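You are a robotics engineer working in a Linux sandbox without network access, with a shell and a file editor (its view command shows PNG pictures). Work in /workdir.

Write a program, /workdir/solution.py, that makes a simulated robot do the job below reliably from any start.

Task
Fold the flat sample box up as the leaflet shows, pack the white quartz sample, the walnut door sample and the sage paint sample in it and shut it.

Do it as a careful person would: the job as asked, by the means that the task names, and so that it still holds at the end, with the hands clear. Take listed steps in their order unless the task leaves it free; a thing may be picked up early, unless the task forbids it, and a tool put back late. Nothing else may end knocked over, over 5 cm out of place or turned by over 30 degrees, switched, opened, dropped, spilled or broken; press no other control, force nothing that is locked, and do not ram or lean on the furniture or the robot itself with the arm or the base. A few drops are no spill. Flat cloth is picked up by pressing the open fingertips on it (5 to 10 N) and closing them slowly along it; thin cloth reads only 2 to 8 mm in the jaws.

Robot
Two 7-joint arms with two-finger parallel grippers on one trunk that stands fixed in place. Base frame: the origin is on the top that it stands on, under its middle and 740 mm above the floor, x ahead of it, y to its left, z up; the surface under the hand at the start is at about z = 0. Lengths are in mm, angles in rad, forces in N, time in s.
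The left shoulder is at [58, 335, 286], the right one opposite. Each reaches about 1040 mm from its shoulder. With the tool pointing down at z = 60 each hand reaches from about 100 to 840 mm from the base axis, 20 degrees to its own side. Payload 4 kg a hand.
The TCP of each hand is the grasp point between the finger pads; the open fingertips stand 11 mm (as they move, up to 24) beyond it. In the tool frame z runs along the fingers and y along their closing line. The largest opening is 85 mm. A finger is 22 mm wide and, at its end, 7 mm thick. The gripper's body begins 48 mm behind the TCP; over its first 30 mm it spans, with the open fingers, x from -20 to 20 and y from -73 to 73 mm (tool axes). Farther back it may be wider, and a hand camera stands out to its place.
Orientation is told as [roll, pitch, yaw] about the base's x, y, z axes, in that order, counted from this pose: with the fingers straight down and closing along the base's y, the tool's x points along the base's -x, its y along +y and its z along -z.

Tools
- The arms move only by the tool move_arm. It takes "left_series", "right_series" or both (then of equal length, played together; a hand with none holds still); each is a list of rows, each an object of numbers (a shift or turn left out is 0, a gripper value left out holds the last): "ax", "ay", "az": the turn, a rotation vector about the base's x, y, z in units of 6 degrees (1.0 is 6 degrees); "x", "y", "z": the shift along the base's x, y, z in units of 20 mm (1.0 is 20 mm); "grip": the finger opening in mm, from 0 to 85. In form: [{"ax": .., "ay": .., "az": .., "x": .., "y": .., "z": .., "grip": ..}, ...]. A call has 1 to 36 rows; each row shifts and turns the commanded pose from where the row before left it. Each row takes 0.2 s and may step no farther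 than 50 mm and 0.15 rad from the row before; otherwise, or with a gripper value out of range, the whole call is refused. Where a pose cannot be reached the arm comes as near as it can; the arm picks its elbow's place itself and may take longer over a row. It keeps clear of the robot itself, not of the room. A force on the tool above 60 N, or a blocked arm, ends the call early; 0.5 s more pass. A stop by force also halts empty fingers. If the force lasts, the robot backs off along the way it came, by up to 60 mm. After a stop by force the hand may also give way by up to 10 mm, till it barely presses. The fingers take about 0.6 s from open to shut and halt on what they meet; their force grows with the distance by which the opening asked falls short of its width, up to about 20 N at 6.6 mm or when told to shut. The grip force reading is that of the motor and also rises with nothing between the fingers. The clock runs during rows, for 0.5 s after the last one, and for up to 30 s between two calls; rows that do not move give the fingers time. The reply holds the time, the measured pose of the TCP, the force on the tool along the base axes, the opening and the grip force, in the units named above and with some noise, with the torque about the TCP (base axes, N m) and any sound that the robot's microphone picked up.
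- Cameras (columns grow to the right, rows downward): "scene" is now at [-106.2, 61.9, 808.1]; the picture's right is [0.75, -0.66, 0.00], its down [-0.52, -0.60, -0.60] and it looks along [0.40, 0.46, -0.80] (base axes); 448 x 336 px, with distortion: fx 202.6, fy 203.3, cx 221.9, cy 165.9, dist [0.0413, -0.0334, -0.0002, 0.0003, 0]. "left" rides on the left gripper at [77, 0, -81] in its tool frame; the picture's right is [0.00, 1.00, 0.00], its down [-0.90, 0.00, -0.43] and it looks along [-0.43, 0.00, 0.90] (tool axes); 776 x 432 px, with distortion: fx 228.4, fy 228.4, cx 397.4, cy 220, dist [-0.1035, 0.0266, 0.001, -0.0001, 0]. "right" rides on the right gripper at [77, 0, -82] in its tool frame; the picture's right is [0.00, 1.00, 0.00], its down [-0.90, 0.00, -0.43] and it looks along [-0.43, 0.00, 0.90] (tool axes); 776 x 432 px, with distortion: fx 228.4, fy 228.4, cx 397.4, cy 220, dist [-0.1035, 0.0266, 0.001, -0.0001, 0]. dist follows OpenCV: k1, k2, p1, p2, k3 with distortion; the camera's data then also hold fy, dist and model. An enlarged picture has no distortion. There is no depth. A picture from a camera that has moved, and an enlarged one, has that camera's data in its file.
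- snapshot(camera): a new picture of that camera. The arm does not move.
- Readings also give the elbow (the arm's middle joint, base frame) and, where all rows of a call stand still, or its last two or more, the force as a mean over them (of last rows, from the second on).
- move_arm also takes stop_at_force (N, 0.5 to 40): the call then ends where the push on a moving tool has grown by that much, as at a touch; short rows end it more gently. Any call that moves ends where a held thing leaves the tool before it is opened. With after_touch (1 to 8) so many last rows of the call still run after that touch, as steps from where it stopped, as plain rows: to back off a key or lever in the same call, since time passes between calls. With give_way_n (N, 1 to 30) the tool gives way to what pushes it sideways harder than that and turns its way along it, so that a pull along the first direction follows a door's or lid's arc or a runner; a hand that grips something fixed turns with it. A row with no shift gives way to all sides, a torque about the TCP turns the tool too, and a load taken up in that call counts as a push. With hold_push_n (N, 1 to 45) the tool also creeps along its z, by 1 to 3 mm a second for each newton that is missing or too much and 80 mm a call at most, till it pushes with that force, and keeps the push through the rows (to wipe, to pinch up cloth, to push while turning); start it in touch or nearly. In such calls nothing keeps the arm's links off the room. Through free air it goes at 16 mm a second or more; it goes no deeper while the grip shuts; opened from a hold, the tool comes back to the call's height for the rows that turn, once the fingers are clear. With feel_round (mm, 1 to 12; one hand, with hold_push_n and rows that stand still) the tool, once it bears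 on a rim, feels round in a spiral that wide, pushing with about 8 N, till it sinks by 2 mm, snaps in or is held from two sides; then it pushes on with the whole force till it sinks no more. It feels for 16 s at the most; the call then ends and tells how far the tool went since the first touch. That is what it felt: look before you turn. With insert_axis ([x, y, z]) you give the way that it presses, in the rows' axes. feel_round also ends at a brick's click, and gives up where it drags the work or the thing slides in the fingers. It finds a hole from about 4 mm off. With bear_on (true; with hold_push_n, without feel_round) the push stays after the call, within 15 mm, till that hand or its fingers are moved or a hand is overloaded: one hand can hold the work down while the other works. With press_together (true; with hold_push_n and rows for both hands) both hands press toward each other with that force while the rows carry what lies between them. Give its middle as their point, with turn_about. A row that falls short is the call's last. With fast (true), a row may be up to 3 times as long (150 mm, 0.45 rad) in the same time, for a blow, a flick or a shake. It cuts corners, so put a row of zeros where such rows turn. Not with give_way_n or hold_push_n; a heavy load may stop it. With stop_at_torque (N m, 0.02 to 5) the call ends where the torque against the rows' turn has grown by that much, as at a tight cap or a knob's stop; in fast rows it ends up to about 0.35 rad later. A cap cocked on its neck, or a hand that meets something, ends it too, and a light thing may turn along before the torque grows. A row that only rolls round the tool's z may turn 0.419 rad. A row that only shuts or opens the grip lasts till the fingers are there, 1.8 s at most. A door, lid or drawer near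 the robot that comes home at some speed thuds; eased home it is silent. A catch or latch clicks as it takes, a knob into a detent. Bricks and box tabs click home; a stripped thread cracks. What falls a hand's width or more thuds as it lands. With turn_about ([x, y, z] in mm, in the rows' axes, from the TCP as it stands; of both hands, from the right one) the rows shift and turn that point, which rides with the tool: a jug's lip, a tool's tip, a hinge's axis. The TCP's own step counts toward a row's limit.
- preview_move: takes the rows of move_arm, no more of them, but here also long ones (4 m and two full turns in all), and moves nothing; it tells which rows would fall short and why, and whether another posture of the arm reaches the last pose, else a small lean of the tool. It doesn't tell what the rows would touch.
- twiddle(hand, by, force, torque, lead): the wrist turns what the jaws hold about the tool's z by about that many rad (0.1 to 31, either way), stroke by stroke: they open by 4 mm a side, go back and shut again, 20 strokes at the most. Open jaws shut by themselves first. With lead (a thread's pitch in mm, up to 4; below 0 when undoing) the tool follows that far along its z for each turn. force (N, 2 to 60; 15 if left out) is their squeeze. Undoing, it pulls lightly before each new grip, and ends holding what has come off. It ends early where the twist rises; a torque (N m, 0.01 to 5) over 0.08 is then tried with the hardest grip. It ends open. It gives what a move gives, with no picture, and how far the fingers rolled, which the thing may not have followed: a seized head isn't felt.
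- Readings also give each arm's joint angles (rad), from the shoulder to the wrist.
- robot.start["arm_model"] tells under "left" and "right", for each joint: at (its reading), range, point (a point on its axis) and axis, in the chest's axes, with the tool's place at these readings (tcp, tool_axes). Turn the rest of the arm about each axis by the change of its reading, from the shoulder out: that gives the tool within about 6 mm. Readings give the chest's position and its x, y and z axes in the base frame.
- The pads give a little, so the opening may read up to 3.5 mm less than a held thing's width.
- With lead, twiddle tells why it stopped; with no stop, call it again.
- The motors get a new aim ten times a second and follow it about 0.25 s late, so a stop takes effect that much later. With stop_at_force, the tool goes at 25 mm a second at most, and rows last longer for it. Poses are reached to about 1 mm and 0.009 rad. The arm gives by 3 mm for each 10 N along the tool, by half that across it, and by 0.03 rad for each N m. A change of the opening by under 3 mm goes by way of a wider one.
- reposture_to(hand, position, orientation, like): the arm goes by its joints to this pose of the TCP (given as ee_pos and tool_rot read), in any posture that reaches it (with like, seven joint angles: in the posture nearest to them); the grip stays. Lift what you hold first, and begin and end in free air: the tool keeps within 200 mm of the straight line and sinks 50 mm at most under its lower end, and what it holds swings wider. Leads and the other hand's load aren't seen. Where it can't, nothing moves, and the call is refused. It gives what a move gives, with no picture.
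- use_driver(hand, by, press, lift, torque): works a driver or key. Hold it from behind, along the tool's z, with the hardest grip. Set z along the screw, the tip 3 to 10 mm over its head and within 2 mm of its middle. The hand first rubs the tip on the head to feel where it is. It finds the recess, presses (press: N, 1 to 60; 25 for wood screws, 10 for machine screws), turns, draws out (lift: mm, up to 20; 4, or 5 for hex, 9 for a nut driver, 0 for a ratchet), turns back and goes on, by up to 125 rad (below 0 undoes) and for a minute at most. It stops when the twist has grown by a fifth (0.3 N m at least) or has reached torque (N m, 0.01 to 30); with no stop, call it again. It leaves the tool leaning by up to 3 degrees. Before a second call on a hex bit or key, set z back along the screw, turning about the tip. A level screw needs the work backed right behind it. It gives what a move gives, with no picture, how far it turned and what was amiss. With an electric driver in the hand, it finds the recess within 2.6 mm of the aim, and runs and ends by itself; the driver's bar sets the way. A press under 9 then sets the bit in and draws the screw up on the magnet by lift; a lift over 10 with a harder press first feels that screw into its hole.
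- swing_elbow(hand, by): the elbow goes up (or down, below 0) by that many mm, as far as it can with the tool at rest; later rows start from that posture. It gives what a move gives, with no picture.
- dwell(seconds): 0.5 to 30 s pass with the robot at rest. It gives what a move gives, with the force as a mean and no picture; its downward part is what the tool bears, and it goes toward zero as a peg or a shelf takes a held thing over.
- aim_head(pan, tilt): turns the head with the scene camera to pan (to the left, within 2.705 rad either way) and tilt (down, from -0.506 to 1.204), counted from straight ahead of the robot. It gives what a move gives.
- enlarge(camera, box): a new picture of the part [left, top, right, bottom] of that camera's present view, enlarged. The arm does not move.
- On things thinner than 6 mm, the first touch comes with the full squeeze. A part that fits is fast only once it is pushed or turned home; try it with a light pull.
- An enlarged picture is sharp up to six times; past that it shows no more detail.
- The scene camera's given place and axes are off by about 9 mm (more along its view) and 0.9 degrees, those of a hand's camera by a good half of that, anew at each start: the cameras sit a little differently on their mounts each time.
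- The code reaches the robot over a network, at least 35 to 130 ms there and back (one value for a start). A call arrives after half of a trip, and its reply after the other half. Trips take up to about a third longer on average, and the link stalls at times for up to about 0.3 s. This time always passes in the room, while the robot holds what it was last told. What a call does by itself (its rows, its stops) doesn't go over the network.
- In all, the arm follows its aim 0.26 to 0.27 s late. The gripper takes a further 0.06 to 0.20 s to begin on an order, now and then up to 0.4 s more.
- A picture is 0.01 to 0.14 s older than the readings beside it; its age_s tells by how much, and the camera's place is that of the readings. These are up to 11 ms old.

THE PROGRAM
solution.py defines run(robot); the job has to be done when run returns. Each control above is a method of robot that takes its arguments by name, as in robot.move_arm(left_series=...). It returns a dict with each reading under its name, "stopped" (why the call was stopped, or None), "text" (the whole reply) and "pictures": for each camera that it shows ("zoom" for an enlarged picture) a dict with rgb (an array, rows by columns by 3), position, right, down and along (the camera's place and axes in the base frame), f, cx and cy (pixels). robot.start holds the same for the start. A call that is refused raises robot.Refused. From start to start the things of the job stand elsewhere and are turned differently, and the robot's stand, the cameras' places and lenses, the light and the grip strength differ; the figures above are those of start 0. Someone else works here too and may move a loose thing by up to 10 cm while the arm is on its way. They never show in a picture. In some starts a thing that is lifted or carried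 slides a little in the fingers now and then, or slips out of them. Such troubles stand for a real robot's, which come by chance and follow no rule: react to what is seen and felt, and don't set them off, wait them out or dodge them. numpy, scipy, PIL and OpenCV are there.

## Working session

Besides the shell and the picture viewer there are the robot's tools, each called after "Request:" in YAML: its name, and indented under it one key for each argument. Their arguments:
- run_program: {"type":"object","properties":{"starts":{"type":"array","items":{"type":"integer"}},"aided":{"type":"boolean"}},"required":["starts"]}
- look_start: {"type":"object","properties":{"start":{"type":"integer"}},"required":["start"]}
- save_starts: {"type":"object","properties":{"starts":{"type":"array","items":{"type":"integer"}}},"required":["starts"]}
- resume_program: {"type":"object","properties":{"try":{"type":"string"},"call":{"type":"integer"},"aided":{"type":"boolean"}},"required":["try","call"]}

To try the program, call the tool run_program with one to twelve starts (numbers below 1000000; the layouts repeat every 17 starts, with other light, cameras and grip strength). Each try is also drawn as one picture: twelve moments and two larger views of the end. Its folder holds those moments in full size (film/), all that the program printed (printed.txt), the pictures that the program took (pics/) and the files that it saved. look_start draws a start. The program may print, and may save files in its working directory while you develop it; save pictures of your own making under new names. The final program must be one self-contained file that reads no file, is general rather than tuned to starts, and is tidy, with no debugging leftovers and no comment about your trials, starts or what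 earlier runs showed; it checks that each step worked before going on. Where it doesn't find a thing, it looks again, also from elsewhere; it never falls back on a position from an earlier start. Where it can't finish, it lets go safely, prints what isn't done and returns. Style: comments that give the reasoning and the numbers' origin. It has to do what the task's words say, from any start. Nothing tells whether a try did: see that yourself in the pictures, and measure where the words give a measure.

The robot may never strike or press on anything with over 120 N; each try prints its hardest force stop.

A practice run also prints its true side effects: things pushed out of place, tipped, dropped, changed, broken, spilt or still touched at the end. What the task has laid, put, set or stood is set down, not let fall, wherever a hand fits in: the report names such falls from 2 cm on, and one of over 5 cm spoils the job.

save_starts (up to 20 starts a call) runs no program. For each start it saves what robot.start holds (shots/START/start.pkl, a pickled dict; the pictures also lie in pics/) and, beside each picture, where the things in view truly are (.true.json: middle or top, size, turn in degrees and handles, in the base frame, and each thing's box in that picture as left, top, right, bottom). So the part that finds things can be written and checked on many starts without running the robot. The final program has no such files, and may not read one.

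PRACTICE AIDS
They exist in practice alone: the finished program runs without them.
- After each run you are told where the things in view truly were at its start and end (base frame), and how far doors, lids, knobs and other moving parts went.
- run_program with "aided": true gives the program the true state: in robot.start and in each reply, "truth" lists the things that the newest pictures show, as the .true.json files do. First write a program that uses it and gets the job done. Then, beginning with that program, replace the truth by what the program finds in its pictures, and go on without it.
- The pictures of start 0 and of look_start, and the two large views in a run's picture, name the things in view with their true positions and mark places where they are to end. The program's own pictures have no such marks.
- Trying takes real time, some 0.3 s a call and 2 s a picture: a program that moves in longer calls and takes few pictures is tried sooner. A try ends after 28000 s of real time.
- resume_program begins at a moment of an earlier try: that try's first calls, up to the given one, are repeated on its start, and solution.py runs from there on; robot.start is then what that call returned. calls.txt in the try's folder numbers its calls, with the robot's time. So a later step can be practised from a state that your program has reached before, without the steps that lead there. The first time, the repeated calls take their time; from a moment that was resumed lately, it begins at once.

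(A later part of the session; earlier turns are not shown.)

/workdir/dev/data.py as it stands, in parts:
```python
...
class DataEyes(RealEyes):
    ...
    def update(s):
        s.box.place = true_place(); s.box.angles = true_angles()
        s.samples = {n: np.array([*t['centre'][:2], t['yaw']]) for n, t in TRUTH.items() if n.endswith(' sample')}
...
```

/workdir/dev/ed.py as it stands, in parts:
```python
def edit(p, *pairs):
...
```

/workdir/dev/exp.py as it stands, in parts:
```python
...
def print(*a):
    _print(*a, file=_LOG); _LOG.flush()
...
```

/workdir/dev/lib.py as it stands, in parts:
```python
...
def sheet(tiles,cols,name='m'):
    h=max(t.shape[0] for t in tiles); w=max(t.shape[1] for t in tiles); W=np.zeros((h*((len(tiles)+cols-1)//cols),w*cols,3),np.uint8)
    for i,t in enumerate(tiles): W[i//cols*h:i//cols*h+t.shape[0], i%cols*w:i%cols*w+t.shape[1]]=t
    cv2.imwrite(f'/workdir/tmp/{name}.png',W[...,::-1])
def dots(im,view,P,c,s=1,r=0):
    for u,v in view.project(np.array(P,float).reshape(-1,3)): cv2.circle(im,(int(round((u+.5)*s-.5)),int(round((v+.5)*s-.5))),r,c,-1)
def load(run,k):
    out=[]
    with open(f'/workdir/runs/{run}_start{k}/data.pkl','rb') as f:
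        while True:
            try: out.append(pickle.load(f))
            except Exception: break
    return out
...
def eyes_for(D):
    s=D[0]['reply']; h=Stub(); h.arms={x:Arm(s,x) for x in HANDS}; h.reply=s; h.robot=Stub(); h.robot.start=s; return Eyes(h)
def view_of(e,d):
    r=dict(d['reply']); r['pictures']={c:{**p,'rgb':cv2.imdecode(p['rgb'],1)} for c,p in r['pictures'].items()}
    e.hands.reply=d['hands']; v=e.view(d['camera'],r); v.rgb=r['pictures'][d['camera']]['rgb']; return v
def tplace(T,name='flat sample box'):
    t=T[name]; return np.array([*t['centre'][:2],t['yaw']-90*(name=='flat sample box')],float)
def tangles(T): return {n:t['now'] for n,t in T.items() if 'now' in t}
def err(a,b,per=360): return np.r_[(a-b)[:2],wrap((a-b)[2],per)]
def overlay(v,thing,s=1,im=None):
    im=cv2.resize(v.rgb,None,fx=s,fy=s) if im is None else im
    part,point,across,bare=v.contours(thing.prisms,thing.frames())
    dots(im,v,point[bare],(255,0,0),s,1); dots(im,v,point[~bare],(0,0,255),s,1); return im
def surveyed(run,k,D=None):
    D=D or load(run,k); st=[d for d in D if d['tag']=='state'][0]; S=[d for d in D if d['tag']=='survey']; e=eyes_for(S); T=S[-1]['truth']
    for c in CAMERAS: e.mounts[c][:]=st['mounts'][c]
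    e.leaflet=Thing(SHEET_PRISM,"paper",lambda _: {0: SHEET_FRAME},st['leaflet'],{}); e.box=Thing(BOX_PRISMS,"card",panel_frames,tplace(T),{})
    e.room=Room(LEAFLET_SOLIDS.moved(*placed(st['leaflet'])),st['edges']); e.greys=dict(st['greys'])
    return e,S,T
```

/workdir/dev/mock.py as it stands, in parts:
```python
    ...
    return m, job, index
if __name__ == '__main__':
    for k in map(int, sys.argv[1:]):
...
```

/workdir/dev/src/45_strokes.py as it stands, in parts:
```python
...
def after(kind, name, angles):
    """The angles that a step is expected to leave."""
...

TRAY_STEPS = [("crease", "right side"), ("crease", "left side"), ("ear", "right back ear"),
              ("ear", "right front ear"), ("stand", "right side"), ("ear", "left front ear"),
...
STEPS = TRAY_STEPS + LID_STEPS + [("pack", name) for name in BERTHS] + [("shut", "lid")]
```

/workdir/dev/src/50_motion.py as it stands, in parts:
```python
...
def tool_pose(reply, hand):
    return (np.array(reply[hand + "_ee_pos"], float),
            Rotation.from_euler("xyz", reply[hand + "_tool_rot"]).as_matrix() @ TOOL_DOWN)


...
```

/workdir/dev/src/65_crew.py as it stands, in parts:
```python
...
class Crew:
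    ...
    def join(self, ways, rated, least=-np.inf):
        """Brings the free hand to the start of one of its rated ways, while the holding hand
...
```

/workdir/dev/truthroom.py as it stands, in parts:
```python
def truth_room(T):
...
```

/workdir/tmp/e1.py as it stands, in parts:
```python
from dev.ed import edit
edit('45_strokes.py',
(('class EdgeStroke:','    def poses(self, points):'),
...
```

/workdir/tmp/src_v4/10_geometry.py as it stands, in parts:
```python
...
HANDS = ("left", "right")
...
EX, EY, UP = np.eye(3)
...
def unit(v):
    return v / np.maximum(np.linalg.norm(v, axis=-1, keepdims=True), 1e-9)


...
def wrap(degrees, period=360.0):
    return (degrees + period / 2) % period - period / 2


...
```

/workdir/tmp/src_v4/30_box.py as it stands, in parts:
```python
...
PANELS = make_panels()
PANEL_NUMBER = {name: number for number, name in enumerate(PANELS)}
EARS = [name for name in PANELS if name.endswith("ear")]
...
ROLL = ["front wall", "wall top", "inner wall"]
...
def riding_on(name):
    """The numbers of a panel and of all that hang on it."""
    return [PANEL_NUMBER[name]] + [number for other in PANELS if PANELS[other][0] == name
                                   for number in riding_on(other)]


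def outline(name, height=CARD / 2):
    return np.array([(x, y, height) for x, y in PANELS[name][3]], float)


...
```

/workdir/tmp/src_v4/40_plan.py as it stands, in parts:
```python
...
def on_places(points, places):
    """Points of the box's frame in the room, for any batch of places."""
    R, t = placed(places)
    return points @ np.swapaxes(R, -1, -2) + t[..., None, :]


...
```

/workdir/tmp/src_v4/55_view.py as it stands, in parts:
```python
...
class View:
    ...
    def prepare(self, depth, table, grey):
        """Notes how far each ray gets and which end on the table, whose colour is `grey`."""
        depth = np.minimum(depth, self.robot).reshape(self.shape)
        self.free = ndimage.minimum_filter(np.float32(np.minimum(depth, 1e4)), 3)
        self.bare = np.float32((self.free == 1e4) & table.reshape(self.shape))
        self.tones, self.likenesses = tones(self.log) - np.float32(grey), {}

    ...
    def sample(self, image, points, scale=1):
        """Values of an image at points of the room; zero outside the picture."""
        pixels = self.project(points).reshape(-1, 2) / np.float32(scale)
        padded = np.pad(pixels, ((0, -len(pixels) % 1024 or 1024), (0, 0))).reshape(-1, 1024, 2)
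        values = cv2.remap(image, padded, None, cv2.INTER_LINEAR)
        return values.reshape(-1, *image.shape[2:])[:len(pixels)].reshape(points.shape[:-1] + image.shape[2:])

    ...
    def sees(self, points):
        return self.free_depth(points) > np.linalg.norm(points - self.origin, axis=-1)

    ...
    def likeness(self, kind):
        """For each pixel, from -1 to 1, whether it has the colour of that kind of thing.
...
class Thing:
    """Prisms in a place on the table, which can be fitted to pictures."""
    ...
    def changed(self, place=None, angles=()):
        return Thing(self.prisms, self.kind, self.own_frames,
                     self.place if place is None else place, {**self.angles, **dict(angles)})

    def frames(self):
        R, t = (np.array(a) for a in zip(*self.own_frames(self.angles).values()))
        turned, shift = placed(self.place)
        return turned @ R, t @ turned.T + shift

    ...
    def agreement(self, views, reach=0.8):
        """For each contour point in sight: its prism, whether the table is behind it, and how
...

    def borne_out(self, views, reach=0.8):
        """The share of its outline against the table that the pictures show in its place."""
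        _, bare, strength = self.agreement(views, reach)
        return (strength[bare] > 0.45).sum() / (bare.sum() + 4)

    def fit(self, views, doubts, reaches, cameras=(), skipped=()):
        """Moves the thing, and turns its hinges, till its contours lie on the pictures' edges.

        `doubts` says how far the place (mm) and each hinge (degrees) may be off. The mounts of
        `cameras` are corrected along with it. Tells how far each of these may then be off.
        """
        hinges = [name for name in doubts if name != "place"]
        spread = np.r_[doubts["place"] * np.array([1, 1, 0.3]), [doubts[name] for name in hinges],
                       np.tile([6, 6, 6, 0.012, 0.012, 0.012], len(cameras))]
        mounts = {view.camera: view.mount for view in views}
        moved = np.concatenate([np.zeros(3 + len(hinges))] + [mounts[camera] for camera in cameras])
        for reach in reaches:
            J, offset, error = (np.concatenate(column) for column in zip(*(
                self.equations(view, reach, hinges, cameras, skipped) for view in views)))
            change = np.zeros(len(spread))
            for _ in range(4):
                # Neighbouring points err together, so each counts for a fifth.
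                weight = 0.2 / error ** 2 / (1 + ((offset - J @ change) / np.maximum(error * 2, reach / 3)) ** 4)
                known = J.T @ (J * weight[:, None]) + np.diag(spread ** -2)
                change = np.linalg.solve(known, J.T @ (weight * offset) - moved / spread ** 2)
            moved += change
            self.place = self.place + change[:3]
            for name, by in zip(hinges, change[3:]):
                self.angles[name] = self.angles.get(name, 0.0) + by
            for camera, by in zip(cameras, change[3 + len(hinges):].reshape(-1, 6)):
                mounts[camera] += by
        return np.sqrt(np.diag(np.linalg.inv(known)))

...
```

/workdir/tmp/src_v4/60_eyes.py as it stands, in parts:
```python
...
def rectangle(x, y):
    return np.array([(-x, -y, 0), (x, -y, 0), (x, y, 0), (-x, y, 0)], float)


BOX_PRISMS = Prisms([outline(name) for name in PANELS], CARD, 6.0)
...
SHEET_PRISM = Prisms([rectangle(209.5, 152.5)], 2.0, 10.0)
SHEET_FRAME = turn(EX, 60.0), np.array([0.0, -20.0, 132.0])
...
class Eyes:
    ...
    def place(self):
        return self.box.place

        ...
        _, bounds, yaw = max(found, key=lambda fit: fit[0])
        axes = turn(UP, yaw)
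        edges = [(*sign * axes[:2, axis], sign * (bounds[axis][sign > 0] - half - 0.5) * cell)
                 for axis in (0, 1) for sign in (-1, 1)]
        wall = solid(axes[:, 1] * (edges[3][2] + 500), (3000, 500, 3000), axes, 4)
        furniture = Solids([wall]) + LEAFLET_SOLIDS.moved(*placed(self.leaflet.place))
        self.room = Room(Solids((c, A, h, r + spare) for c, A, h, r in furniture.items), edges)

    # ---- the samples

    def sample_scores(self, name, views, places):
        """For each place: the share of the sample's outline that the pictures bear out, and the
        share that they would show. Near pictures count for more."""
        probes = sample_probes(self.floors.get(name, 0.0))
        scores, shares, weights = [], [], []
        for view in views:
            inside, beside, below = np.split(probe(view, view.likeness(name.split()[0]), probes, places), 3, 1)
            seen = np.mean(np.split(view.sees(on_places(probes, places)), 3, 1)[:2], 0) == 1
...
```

View /workdir/tmp/m.png

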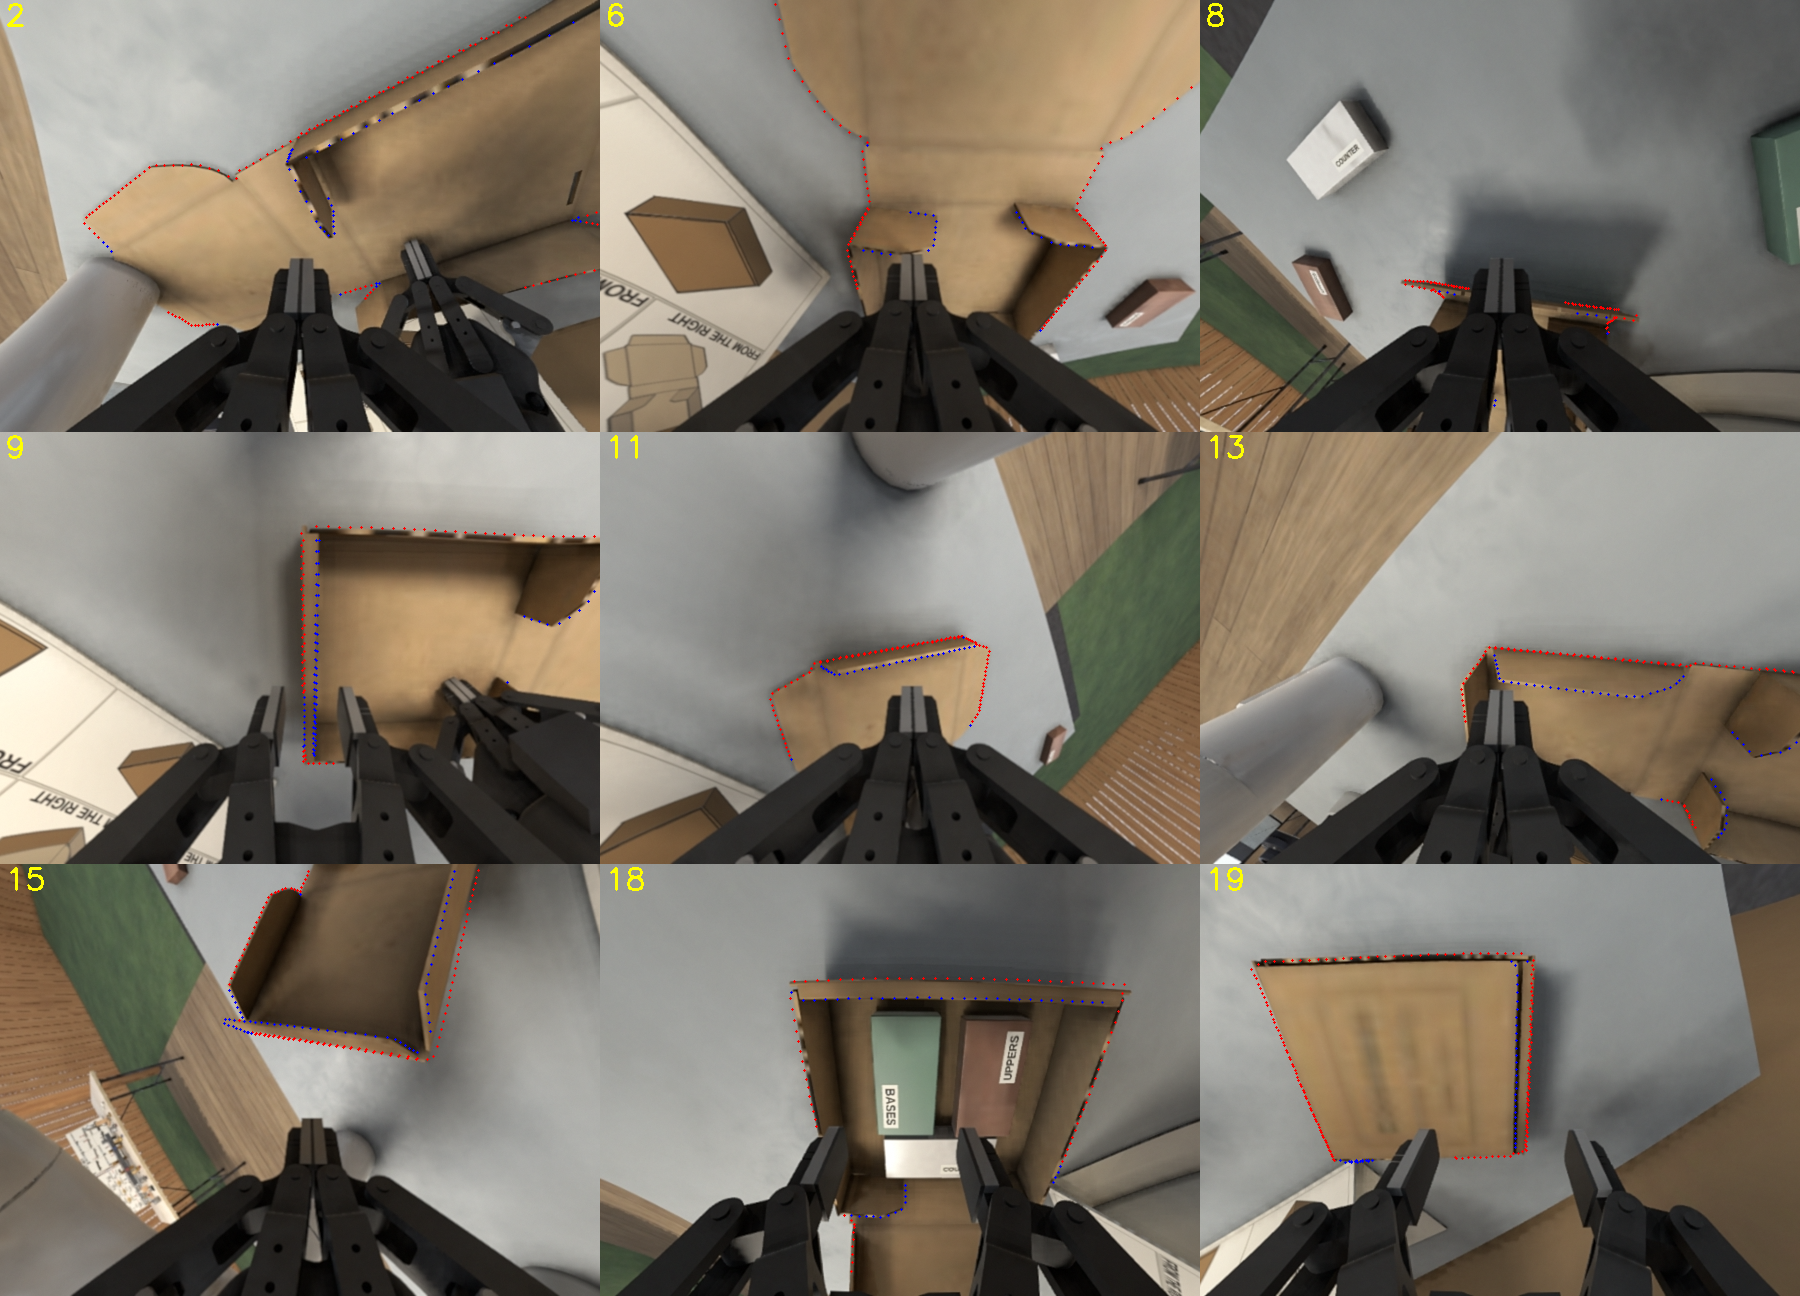

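```bash
cd /workdir && cat > tmp/e2.py <<'EOF'
from dev.ed import edit
edit('55_view.py',
(('    def borne_out(','    def fit('),
'''    def borne_out(self, views, reach=0.8, skipped=()):
        """The share of its outline against the table that the pictures show in its place."""
        part, bare, strength = self.agreement(views, reach)
        bare &= ~np.isin(part, skipped)
        return (strength[bare] > 0.45).sum() / (bare.sum() + 4)

    def turn_to_fit(self, views, options):
        """Takes that one of a row of hinge settings which the pictures bear out best; tells by how
        many contour points it beats those that are not its near neighbours in the row."""
        scores = []
        for angles in options:
            _, bare, strength = self.changed(angles=angles).agreement(views, 1.8)
            scores.append(np.where(bare, 1.5 * (strength - 0.5), strength - 0.35).sum())
        best = int(np.argmax(scores))
        self.angles.update(options[best])
        return scores[best] - np.max(scores, where=np.abs(np.arange(len(scores)) - best) > 3, initial=-99)

'''))
edit('60_eyes.py',
('''    # ---- the samples
''','''    # ---- keeping track of the box

    def follow_box(self, views, worked=(), doubt=6.0):
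        """Fits the box to new pictures; tells if they leave no doubt about it.

        `worked` holds a row of possible settings for each hinge that a stroke has turned.
        """
        self.prepare(views, "box")
        names = [name for options in worked for name in options[0]]
        skipped = [number for name in names for number in riding_on(name)]
        creeping = {name: 1.5 for name, angle in self.angles.items() if abs(angle) > 3}
        box = self.box.changed()
        box.fit(views, {"place": doubt, **creeping}, (1.5 * doubt, doubt, 3), skipped=skipped)
        margins = [box.turn_to_fit(views, options) for options in worked]
        doubts = box.fit(views, {"place": doubt, **creeping, **dict.fromkeys(names, 4)}, (3, 2, 1.5))
        share = box.borne_out(views, 1.5)
        self.debug = margins, doubts, share, box
        if share < 0.6:
            return False
        self.box = box
        return min(margins, default=9) > 4 and doubts["place"] < 1.2 and all(doubts[name] < 3 for name in names)

    # ---- the samples
'''))
edit('55_view.py',
('''        return np.sqrt(np.diag(np.linalg.inv(known)))''','''        left = np.sqrt(np.diag(np.linalg.inv(known)))
        return dict(zip(hinges, left[3:]), place=np.linalg.norm(left[:3] * [1, 1, 2]) / 1.5)'''))
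edit('45_strokes.py',
('''TRAY_STEPS = [''','''def outcomes(kind, name, angles):
    """For the hinges that a step turns, rows of the settings that it may leave, well done or not.

    From one setting to the next, the panel's edge moves by 3 to 4 mm.
    """
    def row(hinge, low, high, step=4.0):
        return [{hinge: angle} for angle in np.arange(low, high, step)]

    if kind in ("roll", "seat"):
        rolled = {"front wall": 90, "wall top": 84, "inner wall": 95}
        return [[{hinge: share * angle for hinge, angle in rolled.items()} for share in np.linspace(0.2, 1, 50)]]
    if kind in ("lift", "upright"):
        return [row(name, 0, 70, 1.0)]
    if kind == "shut":
        return [[{"back wall": min(slope, 88), "lid": max(slope - 88, 0)} for slope in np.arange(20, 184, 1.3)]]
    if kind == "ear":
        return [row(PANELS[name][0], 66, 102), row(name, -60, 120)]
    if kind == "pack":
        return []
    if name in ROLL:
        return [row(name, 0, 70, 2.0), row("wall top", 0, 44)]
    return [row(name, 0, 125)] + [row(ear, -60, 10) for ear in EARS if PANELS[ear][0] == name and kind == "crease"]


TRAY_STEPS = ['''))
EOF
PYTHONPATH=. python3 tmp/e2.py; cat > dev/t_trk.py <<'EOF'
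from lib import *
SH=lambda n: ''.join(w[0] for w in n.split()) if ' ' in n else n
def go(k,verbose):
    D=load('061',k); e,S,T=surveyed('061',k,D)
    L=[d for d in D if d['tag'] not in ('survey','state') and d['camera']!='scene']
    rows=[]; t0=time.process_time()
    for i,d in enumerate(L):
        T=d['truth']; pr=d['prior']; e.samples=pr['samples']
        rng=np.random.default_rng(i)
        e.box=e.box.changed(pr['place']+rng.normal(0,1,3)*[1,1,.3]); e.box.angles={n:a+rng.normal(0,1)*(abs(a)>3) for n,a in pr['angles'].items()}
        worked=[]; doubt=6
        if d['tag'] in('do','run') and d['step'] is not None:
            kind,name=STEPS[d['step']]; worked=outcomes(kind,name,e.angles)
            if d['tag']=='do': e.box.angles=after(kind,name,e.angles)
        v=view_of(e,d); ok=e.follow_box([v],worked,doubt); m,db,sh,box=e.debug
        ep=err(box.place,tplace(T)); ta=tangles(T); names=[n for o in worked for n in o[0]]
        ea={SH(n):(round(box.angles.get(n,0)-ta.get(n,0)),round(db[n],1)) if n in names else round(box.angles.get(n,0)-ta.get(n,0)) for n in ta if n in names or abs(box.angles.get(n,0)-ta[n])>4}
        bad=np.abs(ep[:2]).max()>2.5 or abs(ep[2])>1.3 or any(abs(box.angles.get(n,0)-ta.get(n,0))>5 for n in names)
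        rows.append((ok,bad,bool(worked)))
        if verbose(ok,bad,worked): print(k,i,d['step'],d['tag'][:4],'OK ' if ok else '-- ','BAD' if bad else '   ',ep,'s%.1f sh%.2f'%(db['place'],sh),np.round(m),str(ea).replace("'",'').replace('np.float64',''))
    r=np.array(rows); print(k,'n',len(r),'ok',r[:,0].sum(),'ok&bad',(r[:,0]&r[:,1]).sum(),'worked',r[:,2].sum(),'worked ok',(r[:,2]&r[:,0]).sum(),'cpu %.0f'%(time.process_time()-t0))
if __name__=='__main__':
    for k in map(int,sys.argv[2:]): go(k,eval('lambda ok,bad,w: '+sys.argv[1]))
EOF
cd dev && python3 t_trk.py "w or bad or not ok" 9
```

```text
9 1 0 carr OK  BAD [ 3.4  2.9 -0.5] s0.8 sh0.91 [] {}
9 4 0 do OK      [-0.4  0.8 -0.6] s0.2 sh0.98 [56. 23. 19.] {rfe: (-1, (0.8)), rs: (0, (0.8)), rbe: (2, (0.8))}
9 6 1 look OK  BAD [ 2.6 -0.1 -1. ] s0.3 sh0.96 [] {}
9 7 1 do OK      [ 1.5 -0.4 -0.2] s0.3 sh0.97 [86. 22. 24.] {lfe: (0, (0.5)), ls: (1, (0.3)), lbe: (0, (0.4))}
9 12 2 do OK      [ 0.4 -0.4 -0.1] s0.3 sh0.97 [62.  8.] {rs: (0, (0.8)), rbe: (-2, (1.1))}
9 14 3 do --      [ 0.6  1.5 -0.1] s0.3 sh0.96 [20.  2.] {rfe: (1, (2.0)), rs: (4, (0.9))}
9 16 4 do OK      [-0.5  1.  -0.2] s0.2 sh0.98 [23.] {rs: (0, (1.0))}
9 18 5 do OK      [ 2.   0.7 -0.1] s0.4 sh0.97 [32.  8.] {lfe: (1, (2.4)), ls: (2, (0.5))}
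9 21 6 do --      [-0.5 -0.8 -0.4] s0.4 sh0.96 [26.  4.] {ls: (0, (0.6)), lbe: (-1, (2.4))}
9 24 7 do OK      [ 0.7 -0.7 -0.5] s0.3 sh0.97 [9.] {ls: (2, (1.0))}
9 27 8 run OK      [ 1.9  2.5 -0.5] s0.7 sh0.93 [29. 40.] {wt: (-4, (2.1)), fw: (1, (0.8))}
9 28 8 run OK      [-0.4  0.5 -0.6] s0.4 sh0.97 [25. 47.] {wt: (3, (2.2)), fw: (-2, (1.1))}
9 31 8 do OK  BAD [ 2.2  3.7 -0.9] s1.1 sh0.86 [51. 61.] {wt: (-12, (1.3)), fw: (8, (1.1))}
9 33 9 carr --      [-0.2  1.2  0.1] s1.5 sh0.94 [] {}
9 37 9 look --      [ 0.8 -1.5  0.1] s0.5 sh0.57 [] {}
9 38 9 do --  BAD [-0.6 -1.   0.1] s0.9 sh0.94 [22.] {wt: (8, (3.9)), fw: (1, (1.3)), iw: (-8, (4.0))}
9 40 10 do --  BAD [ 2.1  5.2 -0.3] s1.8 sh0.96 [6.] {wt: (-10, (3.5)), fw: (-5, (3.0)), iw: (-1, (3.3))}
9 44 11 look OK  BAD [-0.5 -2.9 -0.7] s0.7 sh0.93 [] {}
9 45 11 do OK  BAD [ 0.  -3.  -0.8] s0.5 sh0.96 [21.] {lf: (-4, (0.9))}
9 47 12 look OK  BAD [ 1.2 -3.1 -0.9] s0.3 sh0.97 [] {}
9 48 12 do OK  BAD [ 0.1 -3.2 -0.9] s0.3 sh0.98 [5.] {llw: (-2, (1.8))}
9 49 13 look OK  BAD [-0.9 -3.6 -0.7] s0.3 sh0.98 [] {}
9 50 13 look OK  BAD [-1.6 -2.8 -0.8] s0.4 sh0.93 [] {}
9 51 13 do --  BAD [-1.5 -2.5 -0.5] s0.3 sh0.97 [3.] {rlw: (1, (1.8))}
9 54 14 do OK      [-1.6 -1.7 -0.6] s0.4 sh0.98 [49.] {bw: (-3, (0.2))}
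9 57 15 do OK      [ 2.2 -0.8 -1. ] s0.6 sh0.97 [91.] {bw: (1, (0.4))}
9 60 17 carr OK  BAD [-3.7  1.  -0.6] s0.7 sh0.95 [] {}
9 64 19 look OK  BAD [-1.6 -2.8 -0.8] s0.4 sh0.98 [] {}
9 65 19 do --      [-1.4  0.  -1. ] s0.9 sh0.98 [0.] {bw: (2, (1.3)), lid: (-2, (1.3)), lf: -10}
9 n 66 ok 58 ok&bad 11 worked 19 worked ok 13 cpu 36
```

```bash
cd /workdir/dev && cat > t_trk2.py <<'EOF'
from lib import *
# error of the panel centres near the hand, in the camera's heading frame
def go(k):
    D=load('061',k); e,S,T=surveyed('061',k,D)
    L=[d for d in D if d['tag'] not in ('survey','state') and d['camera']!='scene']; out={h:[] for h in HANDS}
    for i,d in enumerate(L):
        T={t['name'].replace('flat sample box ',''):t for t in d['reply']['truth']}; e.samples=d['prior']['samples']
        e.box=e.box.changed(tplace(d['truth'])); e.box.angles=tangles(d['truth'])
        v=view_of(e,d); ok=e.follow_box([v]); 
        if not ok or e.debug[1]['place']>0.6: continue
        R,t=e.box.frames(); es=[]
        P,rot=tool_pose(d['hands'],d['camera'])
        for n in ('front wall','back wall','left side','right side','lid'):
            if n in T:
                o=outline(n); c=R[PANEL_NUMBER[n]]@((o.min(0)+o.max(0))/2)+t[PANEL_NUMBER[n]]
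                if np.linalg.norm((c-P)[:2])<170: es.append(c-T[n]['centre'])
        if es:
            x=unit(rot[:,0]*[1,1,0]); E=np.mean(es,0); out[d['camera']].append([E@x,E@np.cross(UP,x),wrap(e.place[2]-tplace(d['truth'])[2]),E[0],E[1]])
    for h in HANDS: a=np.array(out[h]); print(k,h,len(a),a.mean(0),a.std(0),e.mounts[h]*[1,1,1,57,57,57])
for k in map(int,sys.argv[1:]): go(k)
EOF
(python3 t_trk2.py 9 2 11 & python3 t_trk2.py 4 7; wait)
```

```text
4 left 24 [-0.3 -0.2 -0.1 -0.4 -0.1] [0.9 0.6 0.3 0.5 0.9] [-1.2  4.1  4.   0.1  0.8 -0. ]
4 right 9 [-0.1 -0.2 -0.1 -0.3 -0.1] [0.9 0.6 0.3 0.7 0.7] [-2.8  3.5 -1.6 -0.3 -0.6  0.1]
7 left 21 [-0.4 -0.9 -0.   0.9 -0.8] [0.9 0.9 0.2 0.5 0.9] [ 4.6 -3.6  1.9 -0.4 -0.1  0.1]
7 right 17 [ 1.2  0.7 -0.1  0.5 -1.3] [1.1 0.8 0.2 0.8 1. ] [ 0.  -7.5 -7.3 -0.4  0.1  0.3]
9 left 29 [ 0.2  0.2 -0.4 -0.2  0.1] [1.  0.8 0.3 1.  0.7] [ 3.7 -4.1  9.6 -0.2 -0.2 -0. ]
9 right 19 [ 0.1 -0.3 -0.6 -0.3 -0.2] [0.4 0.9 0.3 0.8 0.5] [-2.  -2.7 -2.3  0.2  0.1 -0.1]
2 left 21 [-0.2 -0.1 -0.2 -0.4  0.1] [1.  0.6 0.3 0.9 0.7] [ 0.1 -0.6  8.6 -0.1 -0.3  0.3]
2 right 18 [ 0.  -0.1 -0.  -0.1 -0.1] [0.6 0.7 0.3 0.7 0.6] [ 3.  -0.3 -3.7 -0.1 -0.4 -0.2]
11 left 10 [-0.2  0.4 -0.5 -0.7 -0.4] [1.1 0.4 0.2 0.4 0.9] [ 1.2 -4.4 -4.4 -0.3 -0.  -0.2]
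11 right 7 [ 0.2 -0.3 -0.6 -0.1 -0.4] [0.4 0.4 0.1 0.5 0.2] [ 1.  -2.   5.6 -0.2  0.   0.4]
```

```bash
cd /workdir/dev && sed -i 's/np.abs(ep\[:2\]).max()>2.5 or abs(ep\[2\])>1.3/np.abs(ep[:2]).max()>4 or abs(ep[2])>1.5/' t_trk.py && (python3 t_trk.py "bad or not ok" 2 11 > ../tmp/a.txt & python3 t_trk.py "bad or not ok" 4 7 > ../tmp/b.txt; wait); cat ../tmp/a.txt ../tmp/b.txt
```

```text
2 4 0 run OK  BAD [ 0.1 -0.   0.4] s0.6 sh0.93 [44. 23.  4.] {rfe: (0, (0.8)), rs: (-2, (0.9)), rbe: (-6, (2.6))}
2 5 0 run --  BAD [-0.1 -0.3  0.3] s0.3 sh0.97 [14. 13.  0.] {rfe: (-1, (0.9)), rs: (-1, (0.6)), rbe: (-59, (4.0))}
2 8 0 do --  BAD [-0.6  1.1  0.5] s0.3 sh0.96 [ 4. 25. 11.] {rfe: (38, (0.7)), rs: (-78, (0.5)), rbe: (42, (0.9))}
2 10 1 run --  BAD [ 1.2  4.5 -0.3] s0.9 sh0.92 [ 8. 11.  0.] {ls: (-1, (1.3)), lbe: (-60, (4.0)), lfe: (1, (0.9))}
2 11 1 run --  BAD [ 0.2  0.9 -0.2] s0.3 sh0.90 [25.  7.  2.] {ls: (6, (2.0)), lbe: (-6, (3.0)), lfe: (-3, (1.6))}
2 13 1 carr --      [ 1.8 -3.1  0.3] s6.1 sh0.00 [] {}
2 23 3 do --      [-0.1  0.3 -0.3] s0.3 sh0.96 [18.  1.] {rfe: (1, (1.5)), rs: (-2, (0.7))}
2 28 5 do OK  BAD [ 0.8  1.  -0.5] s0.5 sh0.89 [14.  6.] {ls: (0, (0.7)), lfe: (12, (1.8))}
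2 44 8 do --  BAD [ 2.8  2.8 -1.2] s1.7 sh0.90 [43. 50.] {wt: (-17, (2.2)), fw: (10, (1.4))}
2 46 9 carr --      [-0.5  1.2 -0.1] s6.1 sh0.00 [] {}
2 n 52 ok 44 ok&bad 2 worked 18 worked ok 12 cpu 24
11 2 0 run --  BAD [-0.3  0.1 -0.6] s0.5 sh0.94 [47. 26.  2.] {rfe: (0, (0.8)), rs: (-1, (0.8)), rbe: (-6, (3.0))}
11 3 0 run --  BAD [ 0.1 -0.8 -0.6] s0.2 sh0.98 [1. 9. 0.] {rfe: (3, (2.3)), rs: (1, (1.4)), rbe: (-59, (4.0))}
11 6 0 do --  BAD [-1.3  1.  -0.4] s0.2 sh0.98 [ 6. 13.  4.] {rfe: (43, (1.6)), rs: (-24, (3.1)), rbe: (46, (2.3))}
11 8 1 carr OK  BAD [-1.7  4.2 -0.7] s0.9 sh0.94 [] {rfe: -7}
11 10 1 carr --      [-1.1 -0.7 -0.2] s6.1 sh0.00 [] {}
11 n 21 ok 17 ok&bad 1 worked 9 worked ok 6 cpu 12
4 7 2 carr --      [1.3 3.  0.2] s3.2 sh0.75 [] {}
4 21 6 run --      [ 0.1 -1.2 -0.2] s0.3 sh0.94 [22.  3.] {lbe: (1, (1.5)), ls: (1, (0.7))}
4 32 8 run --      [ 0.2 -1.3  0. ] s0.5 sh0.95 [30. 38.] {fw: (-1, (1.8)), wt: (1, (3.5))}
4 36 8 run --      [-0.8  0.   0.1] s0.5 sh0.95 [0. 0.] {fw: (-1, (4.0)), wt: (0, (4.0))}
4 40 8 run --      [-1.   0.1  0.1] s0.5 sh0.94 [0. 0.] {fw: (-1, (4.0)), wt: (1, (4.0))}
4 n 42 ok 37 ok&bad 0 worked 16 worked ok 12 cpu 20
7 1 0 carr OK  BAD [ 4.5  1.2 -0.1] s0.9 sh0.69 [] {}
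7 4 0 run --  BAD [ 0.6  1.1 -0.5] s0.5 sh0.94 [42. 26.  2.] {rfe: (0, (0.8)), rs: (0, (0.7)), rbe: (-14, (3.7))}
7 5 0 run --  BAD [ 1.  -0.5 -0.3] s0.3 sh0.97 [ 8. 11.  1.] {rfe: (1, (1.1)), rs: (-1, (1.1)), rbe: (8, (3.5))}
7 13 2 carr --      [3.3 1.7 0.2] s2.1 sh0.86 [] {}
7 18 2 do --      [0.9 0.1 0.3] s0.4 sh0.96 [26.  3.] {rs: (0, (0.6)), rbe: (-1, (2.6))}
7 28 6 do --  BAD [ 0.8 -1.2  0.1] s0.4 sh0.96 [40.  4.] {lbe: (-8, (2.1)), ls: (0, (0.5))}
7 37 8 run --      [ 1.5 -1.5 -0.2] s0.4 sh0.95 [9. 8.] {wt: (0, (3.5)), fw: (0, (1.8))}
7 41 8 run --      [ 1.1 -2.3 -0.2] s0.4 sh0.95 [9. 8.] {wt: (1, (3.5)), fw: (-1, (1.8))}
7 n 43 ok 36 ok&bad 1 worked 16 worked ok 10 cpu 21
```

```bash
cd /workdir/dev && cat > t_trk3.py <<'EOF'
from lib import *
tiles=[]
for a in sys.argv[1:]:
    k,i=map(int,a.split(':')); D=load('061',k); e,S,T=surveyed('061',k,D)
    d=[d for d in D if d['tag'] not in ('survey','state') and d['camera']!='scene'][i]; pr=d['prior']; e.samples=pr['samples']
    e.box=e.box.changed(pr['place']); e.box.angles=dict(pr['angles']); worked=[]
    if d['tag'] in('do','run'):
        kind,name=STEPS[d['step']]; worked=outcomes(kind,name,e.angles)
        if d['tag']=='do': e.box.angles=after(kind,name,e.angles)
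    v=view_of(e,d); e.follow_box([v],worked); box=e.debug[3]; im=overlay(v,box,1)
    print(a,e.debug[0],{n:(round(box.angles[n]),tangles(d['truth']).get(n)) for o in worked for n in o[0]})
    tiles.append(im)
sheet(tiles,2)
EOF
python3 t_trk3.py 2:28 2:8 2:44 7:28
```

```text
2:28 [np.float32(14.153732), np.float32(6.042656)] {'left side': (83, 82.9), 'left front ear': (97, 85.3)}
2:8 [np.float32(3.5222168), np.float32(24.64064), np.float32(10.92765)] {'right side': (67, 145.3), 'right front ear': (-2, -40.1), 'right back ear': (-1, -43.4)}
2:44 [np.float32(42.326588), np.float32(46.456924)] {'front wall': (38, 28.2), 'wall top': (2, 18.8)}
7:28 [np.float32(40.12078), np.float32(3.6803818)] {'left side': (80, 80.1), 'left back ear': (81, 89.2)}
```

View /workdir/tmp/m.png

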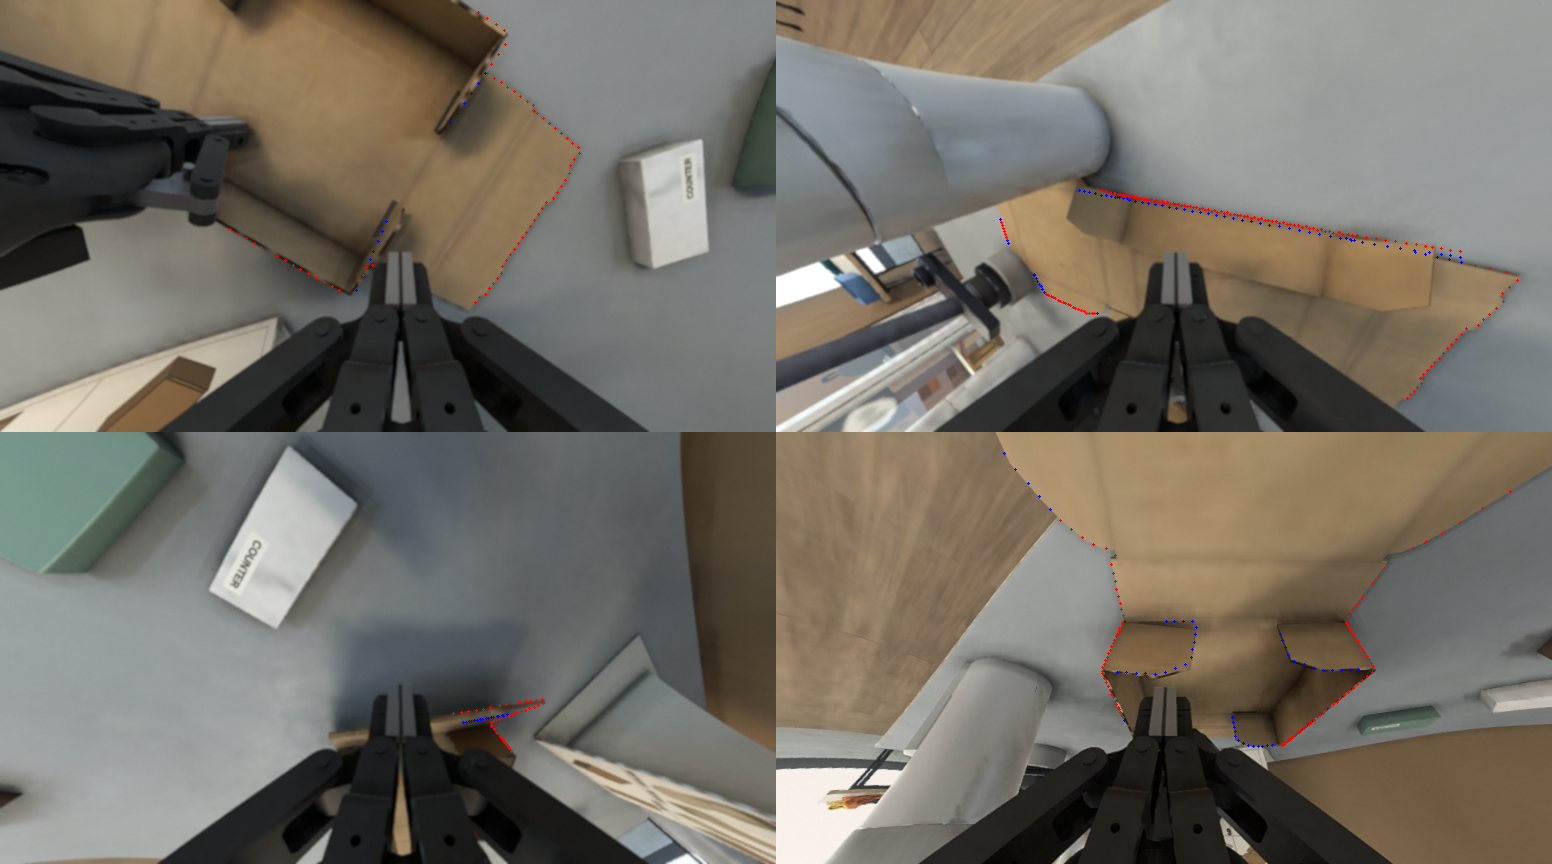

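```bash
cd /workdir && for k in 2 11 7 9; do echo "-- $k"; grep -v "lift \|bear\|score\|edge" runs/061_start$k/log.txt | sed 's/oF=[-0-9,]* //; s/ e=[-0-9,]*//; s/ w=0//' | awk '/== 0/{p=1} /== 2/{p=0} p' | grep -v "trouble \|==\|way\|grasped\|down" | cut -c1-120 | head -12; done
```

```text
-- 2
  220 deepest l tip=0,70,23 F=-1,8,25  rbe=-21 rfe=-21 rs=145 box=[279. 274.  29.]t0
  226 creased l tip=0,70,13 F=2,-1,26  rbe=-78 rfe=-78 rs=161
  228 done l tip=-1,101,103 F=0,0,0  rbe=-43 rfe=-40 rs=145
   slide [279. 274.  29.] [379. 394.  14.] 12 1
TROUBLE the jaws did not shut on the white quartz sample
   slide [287. 267.  30.] [367. 367.  -0.] 13 1
  312 gripped l tip=44,90,26 F=-1,0,0 w=3  fw=0 lfe=0 rs=90 box=[288. 266.  30.]t0
  316 slid l tip=203,103,26 F=0,0,1 w=3  rbe=-31 box=[367. 366.   0.]t0
  356 deepest r tip=1,-72,24 F=-4,-15,18  lbe=-22 lfe=-22 ls=146
  362 creased r tip=1,-72,13 F=0,2,24  lbe=-77 lfe=-77 ls=161
  363 done r tip=-4,-108,86 F=0,0,-1  lbe=-41 lfe=-41 ls=92
-- 11
  173 deepest l tip=-1,70,22 F=1,8,26  iw=0 rbe=-24 rfe=-24 rs=146 box=[280. 337.  49.]t0
  178 creased l tip=-1,70,13 F=2,-3,25  rbe=-78 rfe=-78 rs=161
  180 done l tip=-1,102,102 F=0,0,0  rbe=-52 rfe=-49 rs=150
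   slide [280. 337.  49.] [320. 417.  26.] 10 1
  245 gripped l tip=45,90,26 F=0,0,0 w=3  bw=0 rbe=-32 rs=90 box=[291. 330.  50.]t0
  248 slid l tip=162,97,25 F=0,1,0 w=3  rbe=-26 box=[321. 416.  26.]t0
TROUBLE there is no place to put the white quartz sample aside
TROUBLE there is no place to put the white quartz sample aside

-- 7
  194 deepest l tip=51,68,18 F=-1,4,16  bw=1 lbe=1 lfe=1 ls=1 lid=-1 rbe=-64 rfe=-9 rs=140 box=[267. 335.  33.]t0
  199 creased l tip=51,67,10 F=2,-3,24  rbe=-72 rfe=-71 rs=159 box=[267. 336.  33.]t0
  201 done l tip=41,115,101 F=1,0,1  rbe=-53 rfe=-35 rs=90 box=[266. 336.  33.]t0
  252 deepest r tip=1,-72,23 F=-9,-13,18  lbe=-21 lfe=-21 ls=145 box=[264. 338.  32.]t0
  258 creased r tip=1,-71,13 F=3,3,23  lbe=-77 lfe=-77 ls=161
  259 done r tip=-7,-108,86 F=0,0,0  lbe=-40 lfe=-40 ls=92
-- 9
  247 deepest l tip=0,70,22 F=-2,10,28  rbe=-27 rfe=-27 rs=148
  253 creased l tip=0,70,13 F=2,-2,24  rbe=-78 rfe=-78 rs=161
  255 done l tip=-4,101,101 F=0,0,-1  rbe=-42 rfe=-42 rs=92
  301 deepest r tip=-48,-69,24 F=-3,-10,18  lbe=-20 lfe=-20 ls=145 box=[309. 360.  16.]t0
  306 creased r tip=-48,-71,12 F=1,3,24  lbe=-77 lfe=-77 ls=160
  308 done r tip=-53,-111,86 F=0,0,-1  lbe=-40 lfe=-40 ls=92
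```

```bash
cd /workdir/dev && cat > t_sam3.py <<'EOF'
from lib import *
tiles=[]
for k in (0,11):
    D=load('061',k); S=[d for d in D if d['tag']=='survey']; e=eyes_for(S); T=S[-1]['truth']; p=tplace(T,'white quartz sample')
    e.box=Thing(BOX_PRISMS,"card",panel_frames,tplace(T),{}); e.room=truth_room(T)[0]
    e.leaflet=Thing(SHEET_PRISM,"paper",lambda _: {0: SHEET_FRAME},tplace(T,'sample box leaflet'),{})
    V=[view_of(e,d) for d in S if d['camera']!='scene']
    V=sorted([v for v in V if v.sees(p*[1,1,0]+22*UP)],key=lambda v:np.linalg.norm(v.origin-p*[1,1,0]))[:2]
    print(k,len(S),p,[e.greys])
    for v in V:
        lk=v.likeness('white'); im=v.rgb.copy(); dots(im,v,on_places(rectangle(50,24),p)+20*UP,(255,0,0),1,1)
        print(np.linalg.norm(v.origin-p*[1,1,0]), v.sample(v.tones,(p*[1,1,0]+20*UP)[None])*100, v.sample(v.log,(p*[1,1,0]+20*UP)[None])*10)
        tiles+= [im[::1,::1], np.uint8(np.dstack([np.clip(lk,-1,1)*127+127]*3))]
tiles=[cv2.resize(t,None,fx=.6,fy=.6,interpolation=cv2.INTER_AREA) for t in tiles]
sheet(tiles,4)
EOF
python3 t_sam3.py; grep -m3 "SURVEY\|white" ../runs/061_start11/log.txt | cut -c1-250
```

```text
0 22 [404. 691.  27.] [{'left': array([-0.1, -0. ,  4.8], dtype=float32), 'right': array([-0. , -0.1,  5. ], dtype=float32)}]
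379.98238117049584 [[ 6.4  2.7 41.5]] [[53.8 53.7 53.6]]
612.4589618905089 [[ 7.7  2.1 51.5]] [[55.2 55.5 55.6]]
11 12 [338. 626.  53.] [{'left': array([-0.1, -0. ,  5. ], dtype=float32), 'right': array([-0.1, -0. ,  4.3], dtype=float32)}]
368.2229895050009 [[ 4.6  3.7 28.6]] [[55.6 55.6 55.6]]
452.12321329478317 [[ 4.6  3.  49.5]] [[49.  49.1 49.3]]
   white quartz sample [213. 499.  49.] 6
SURVEY t=95 cpu=62 leaf [-1.8 -0.6 -0.1] box [-0.3 -0.1 -0.4] [-124.7 -126.6   -4. ] [-2.4 -3.1  0. ] [-10.4 -15.3   1. ] [996. 300. 260. 436.]
TROUBLE there is no place to put the white quartz sample aside
```

View /workdir/tmp/m.png

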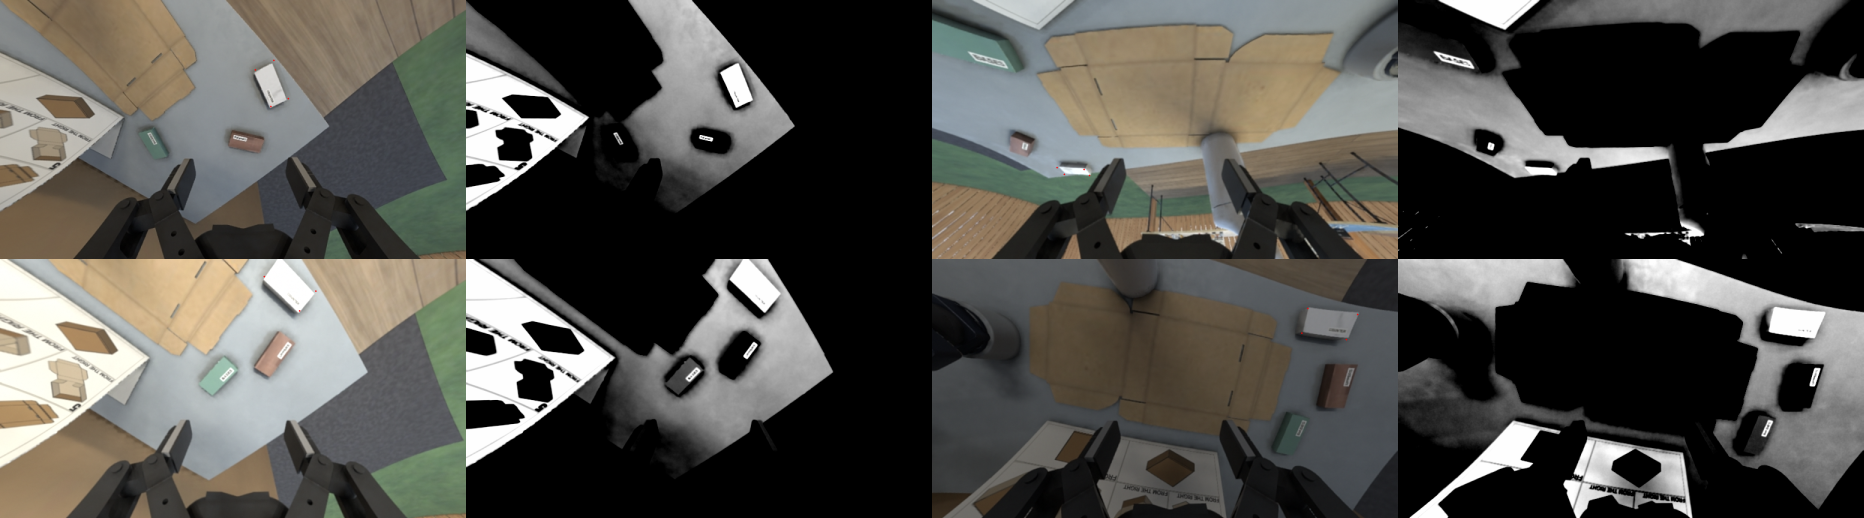

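```bash
cd /workdir/dev && cat > t_moves.py <<'EOF'
from lib import *
for k in (0,2,4,7,9,11):
    D=load('061',k); last={}
    for d in D:
        if 'reply' not in d: continue
        for t in d['reply'].get('truth') or []:
            n=t['name']
            if n.endswith(' sample') or n in('sample box leaflet','flat sample box'):
                c=np.array(t['centre'][:2])
                if n in last and np.linalg.norm(c-last[n][0])>12 and not (n=='flat sample box' and d['tag']=='slide'): print(k,d['tag'],d.get('step'),n[:12],last[n][0],c,round(wrap(t['yaw']-last[n][1])),'t',round(last[n][2]),round(d['reply'].get('time_s',0)))
                last[n]=c,t['yaw'],d['reply'].get('time_s',0)
EOF
python3 t_moves.py; grep -B3 -A2 "did not shut" ../runs/061_start2/log.txt | cut -c1-150; cat ../runs/061_start{2,4,7,9}/printed.txt | cut -c1-200 | head
```

```text
2 carry 0 sage paint s [548. 257.] [700. 549.] 0 t 0 0
2 run 1 white quartz [613. 469.] [661. 446.] 2 t 0 0
2 carry 1 walnut door  [466. 532.] [501. 750.] 0 t 0 0
2 carry 9 white quartz [661. 446.] [724. 251.] 0 t 0 0
4 carry 2 white quartz [366. 665.] [525. 775.] 0 t 0 0
7 carry 0 white quartz [459. 538.] [725. 424.] 0 t 0 0
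7 carry 2 walnut door  [350. 639.] [626. 526.] 0 t 0 0
9 carry 0 sage paint s [600. 354.] [724. 248.] 0 t 0 0
9 carry 9 walnut door  [423. 663.] [526. 774.] 0 t 0 0
9 carry 16 white quartz [632. 616.] [516. 372.] -38 t 0 0
9 carry 17 walnut door  [526. 774.] [595. 350.] -9 t 0 0
9 carry 18 sage paint s [724. 248.] [590. 412.] -38 t 0 0
11 carry 1 walnut door  [481. 609.] [526. 775.] 0 t 0 0
11 carry 1 sage paint s [537. 470.] [725. 250.] 0 t 0 0
   score None
   slide [279. 274.  29.] [379. 394.  14.] 12 1
  260 grasped l tip=389,9,20 e=5,-3,17 F=-3,-2,26 w=0 oF=0,0,0  iw=0 lid=0 rs=94 wt=0 box=[287. 267.  30.]t0
TROUBLE the jaws did not shut on the white quartz sample
  260 trouble l tip=389,9,20 e=5,-3,17 F=-3,-2,26 w=0 oF=0,0,0  
  260 trouble r tip=-219,-126,404 e=-1,-2,-1 F=0,0,0 w=0 oF=-3,-2,26  
SURVEY t=109 cpu=61 leaf [-1.3 -1.2 -0.1] box [-0.9 -0.3  0.4] [-5.  -2.3  1. ] [-2.7 -4.7 -2. ] [-8.1  7.1  0.5] [956. 348. 260. 436.]
SURVEY t=147 cpu=74 leaf [-0.7 -0.6 -0.3] box [0.1 0.2 0.5] [-0.7 -1.6  0.5] [-3.1 -0.7  2.5] [-4.1 -1.1  3.5] [996. 300. 260. 436.]
SURVEY t=96 cpu=61 leaf [ 0.2 -1.3 -0.2] box [ 0.9  0.5 -0.2] [-3.  -4.  -1.5] [ -7.3 -21.7   0.5] [-0.7  0.4 -3. ] [900. 396. 260. 436.]
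SURVEY t=154 cpu=68 leaf [ 0.6 -1.4 -0.2] box [-0.  -1.  -0.3] [-0.7 -3.3 -2. ] [ 1.6 -4.4 -3. ] [-4.7 -4.1 -2. ] [996. 300. 260. 436.]
```

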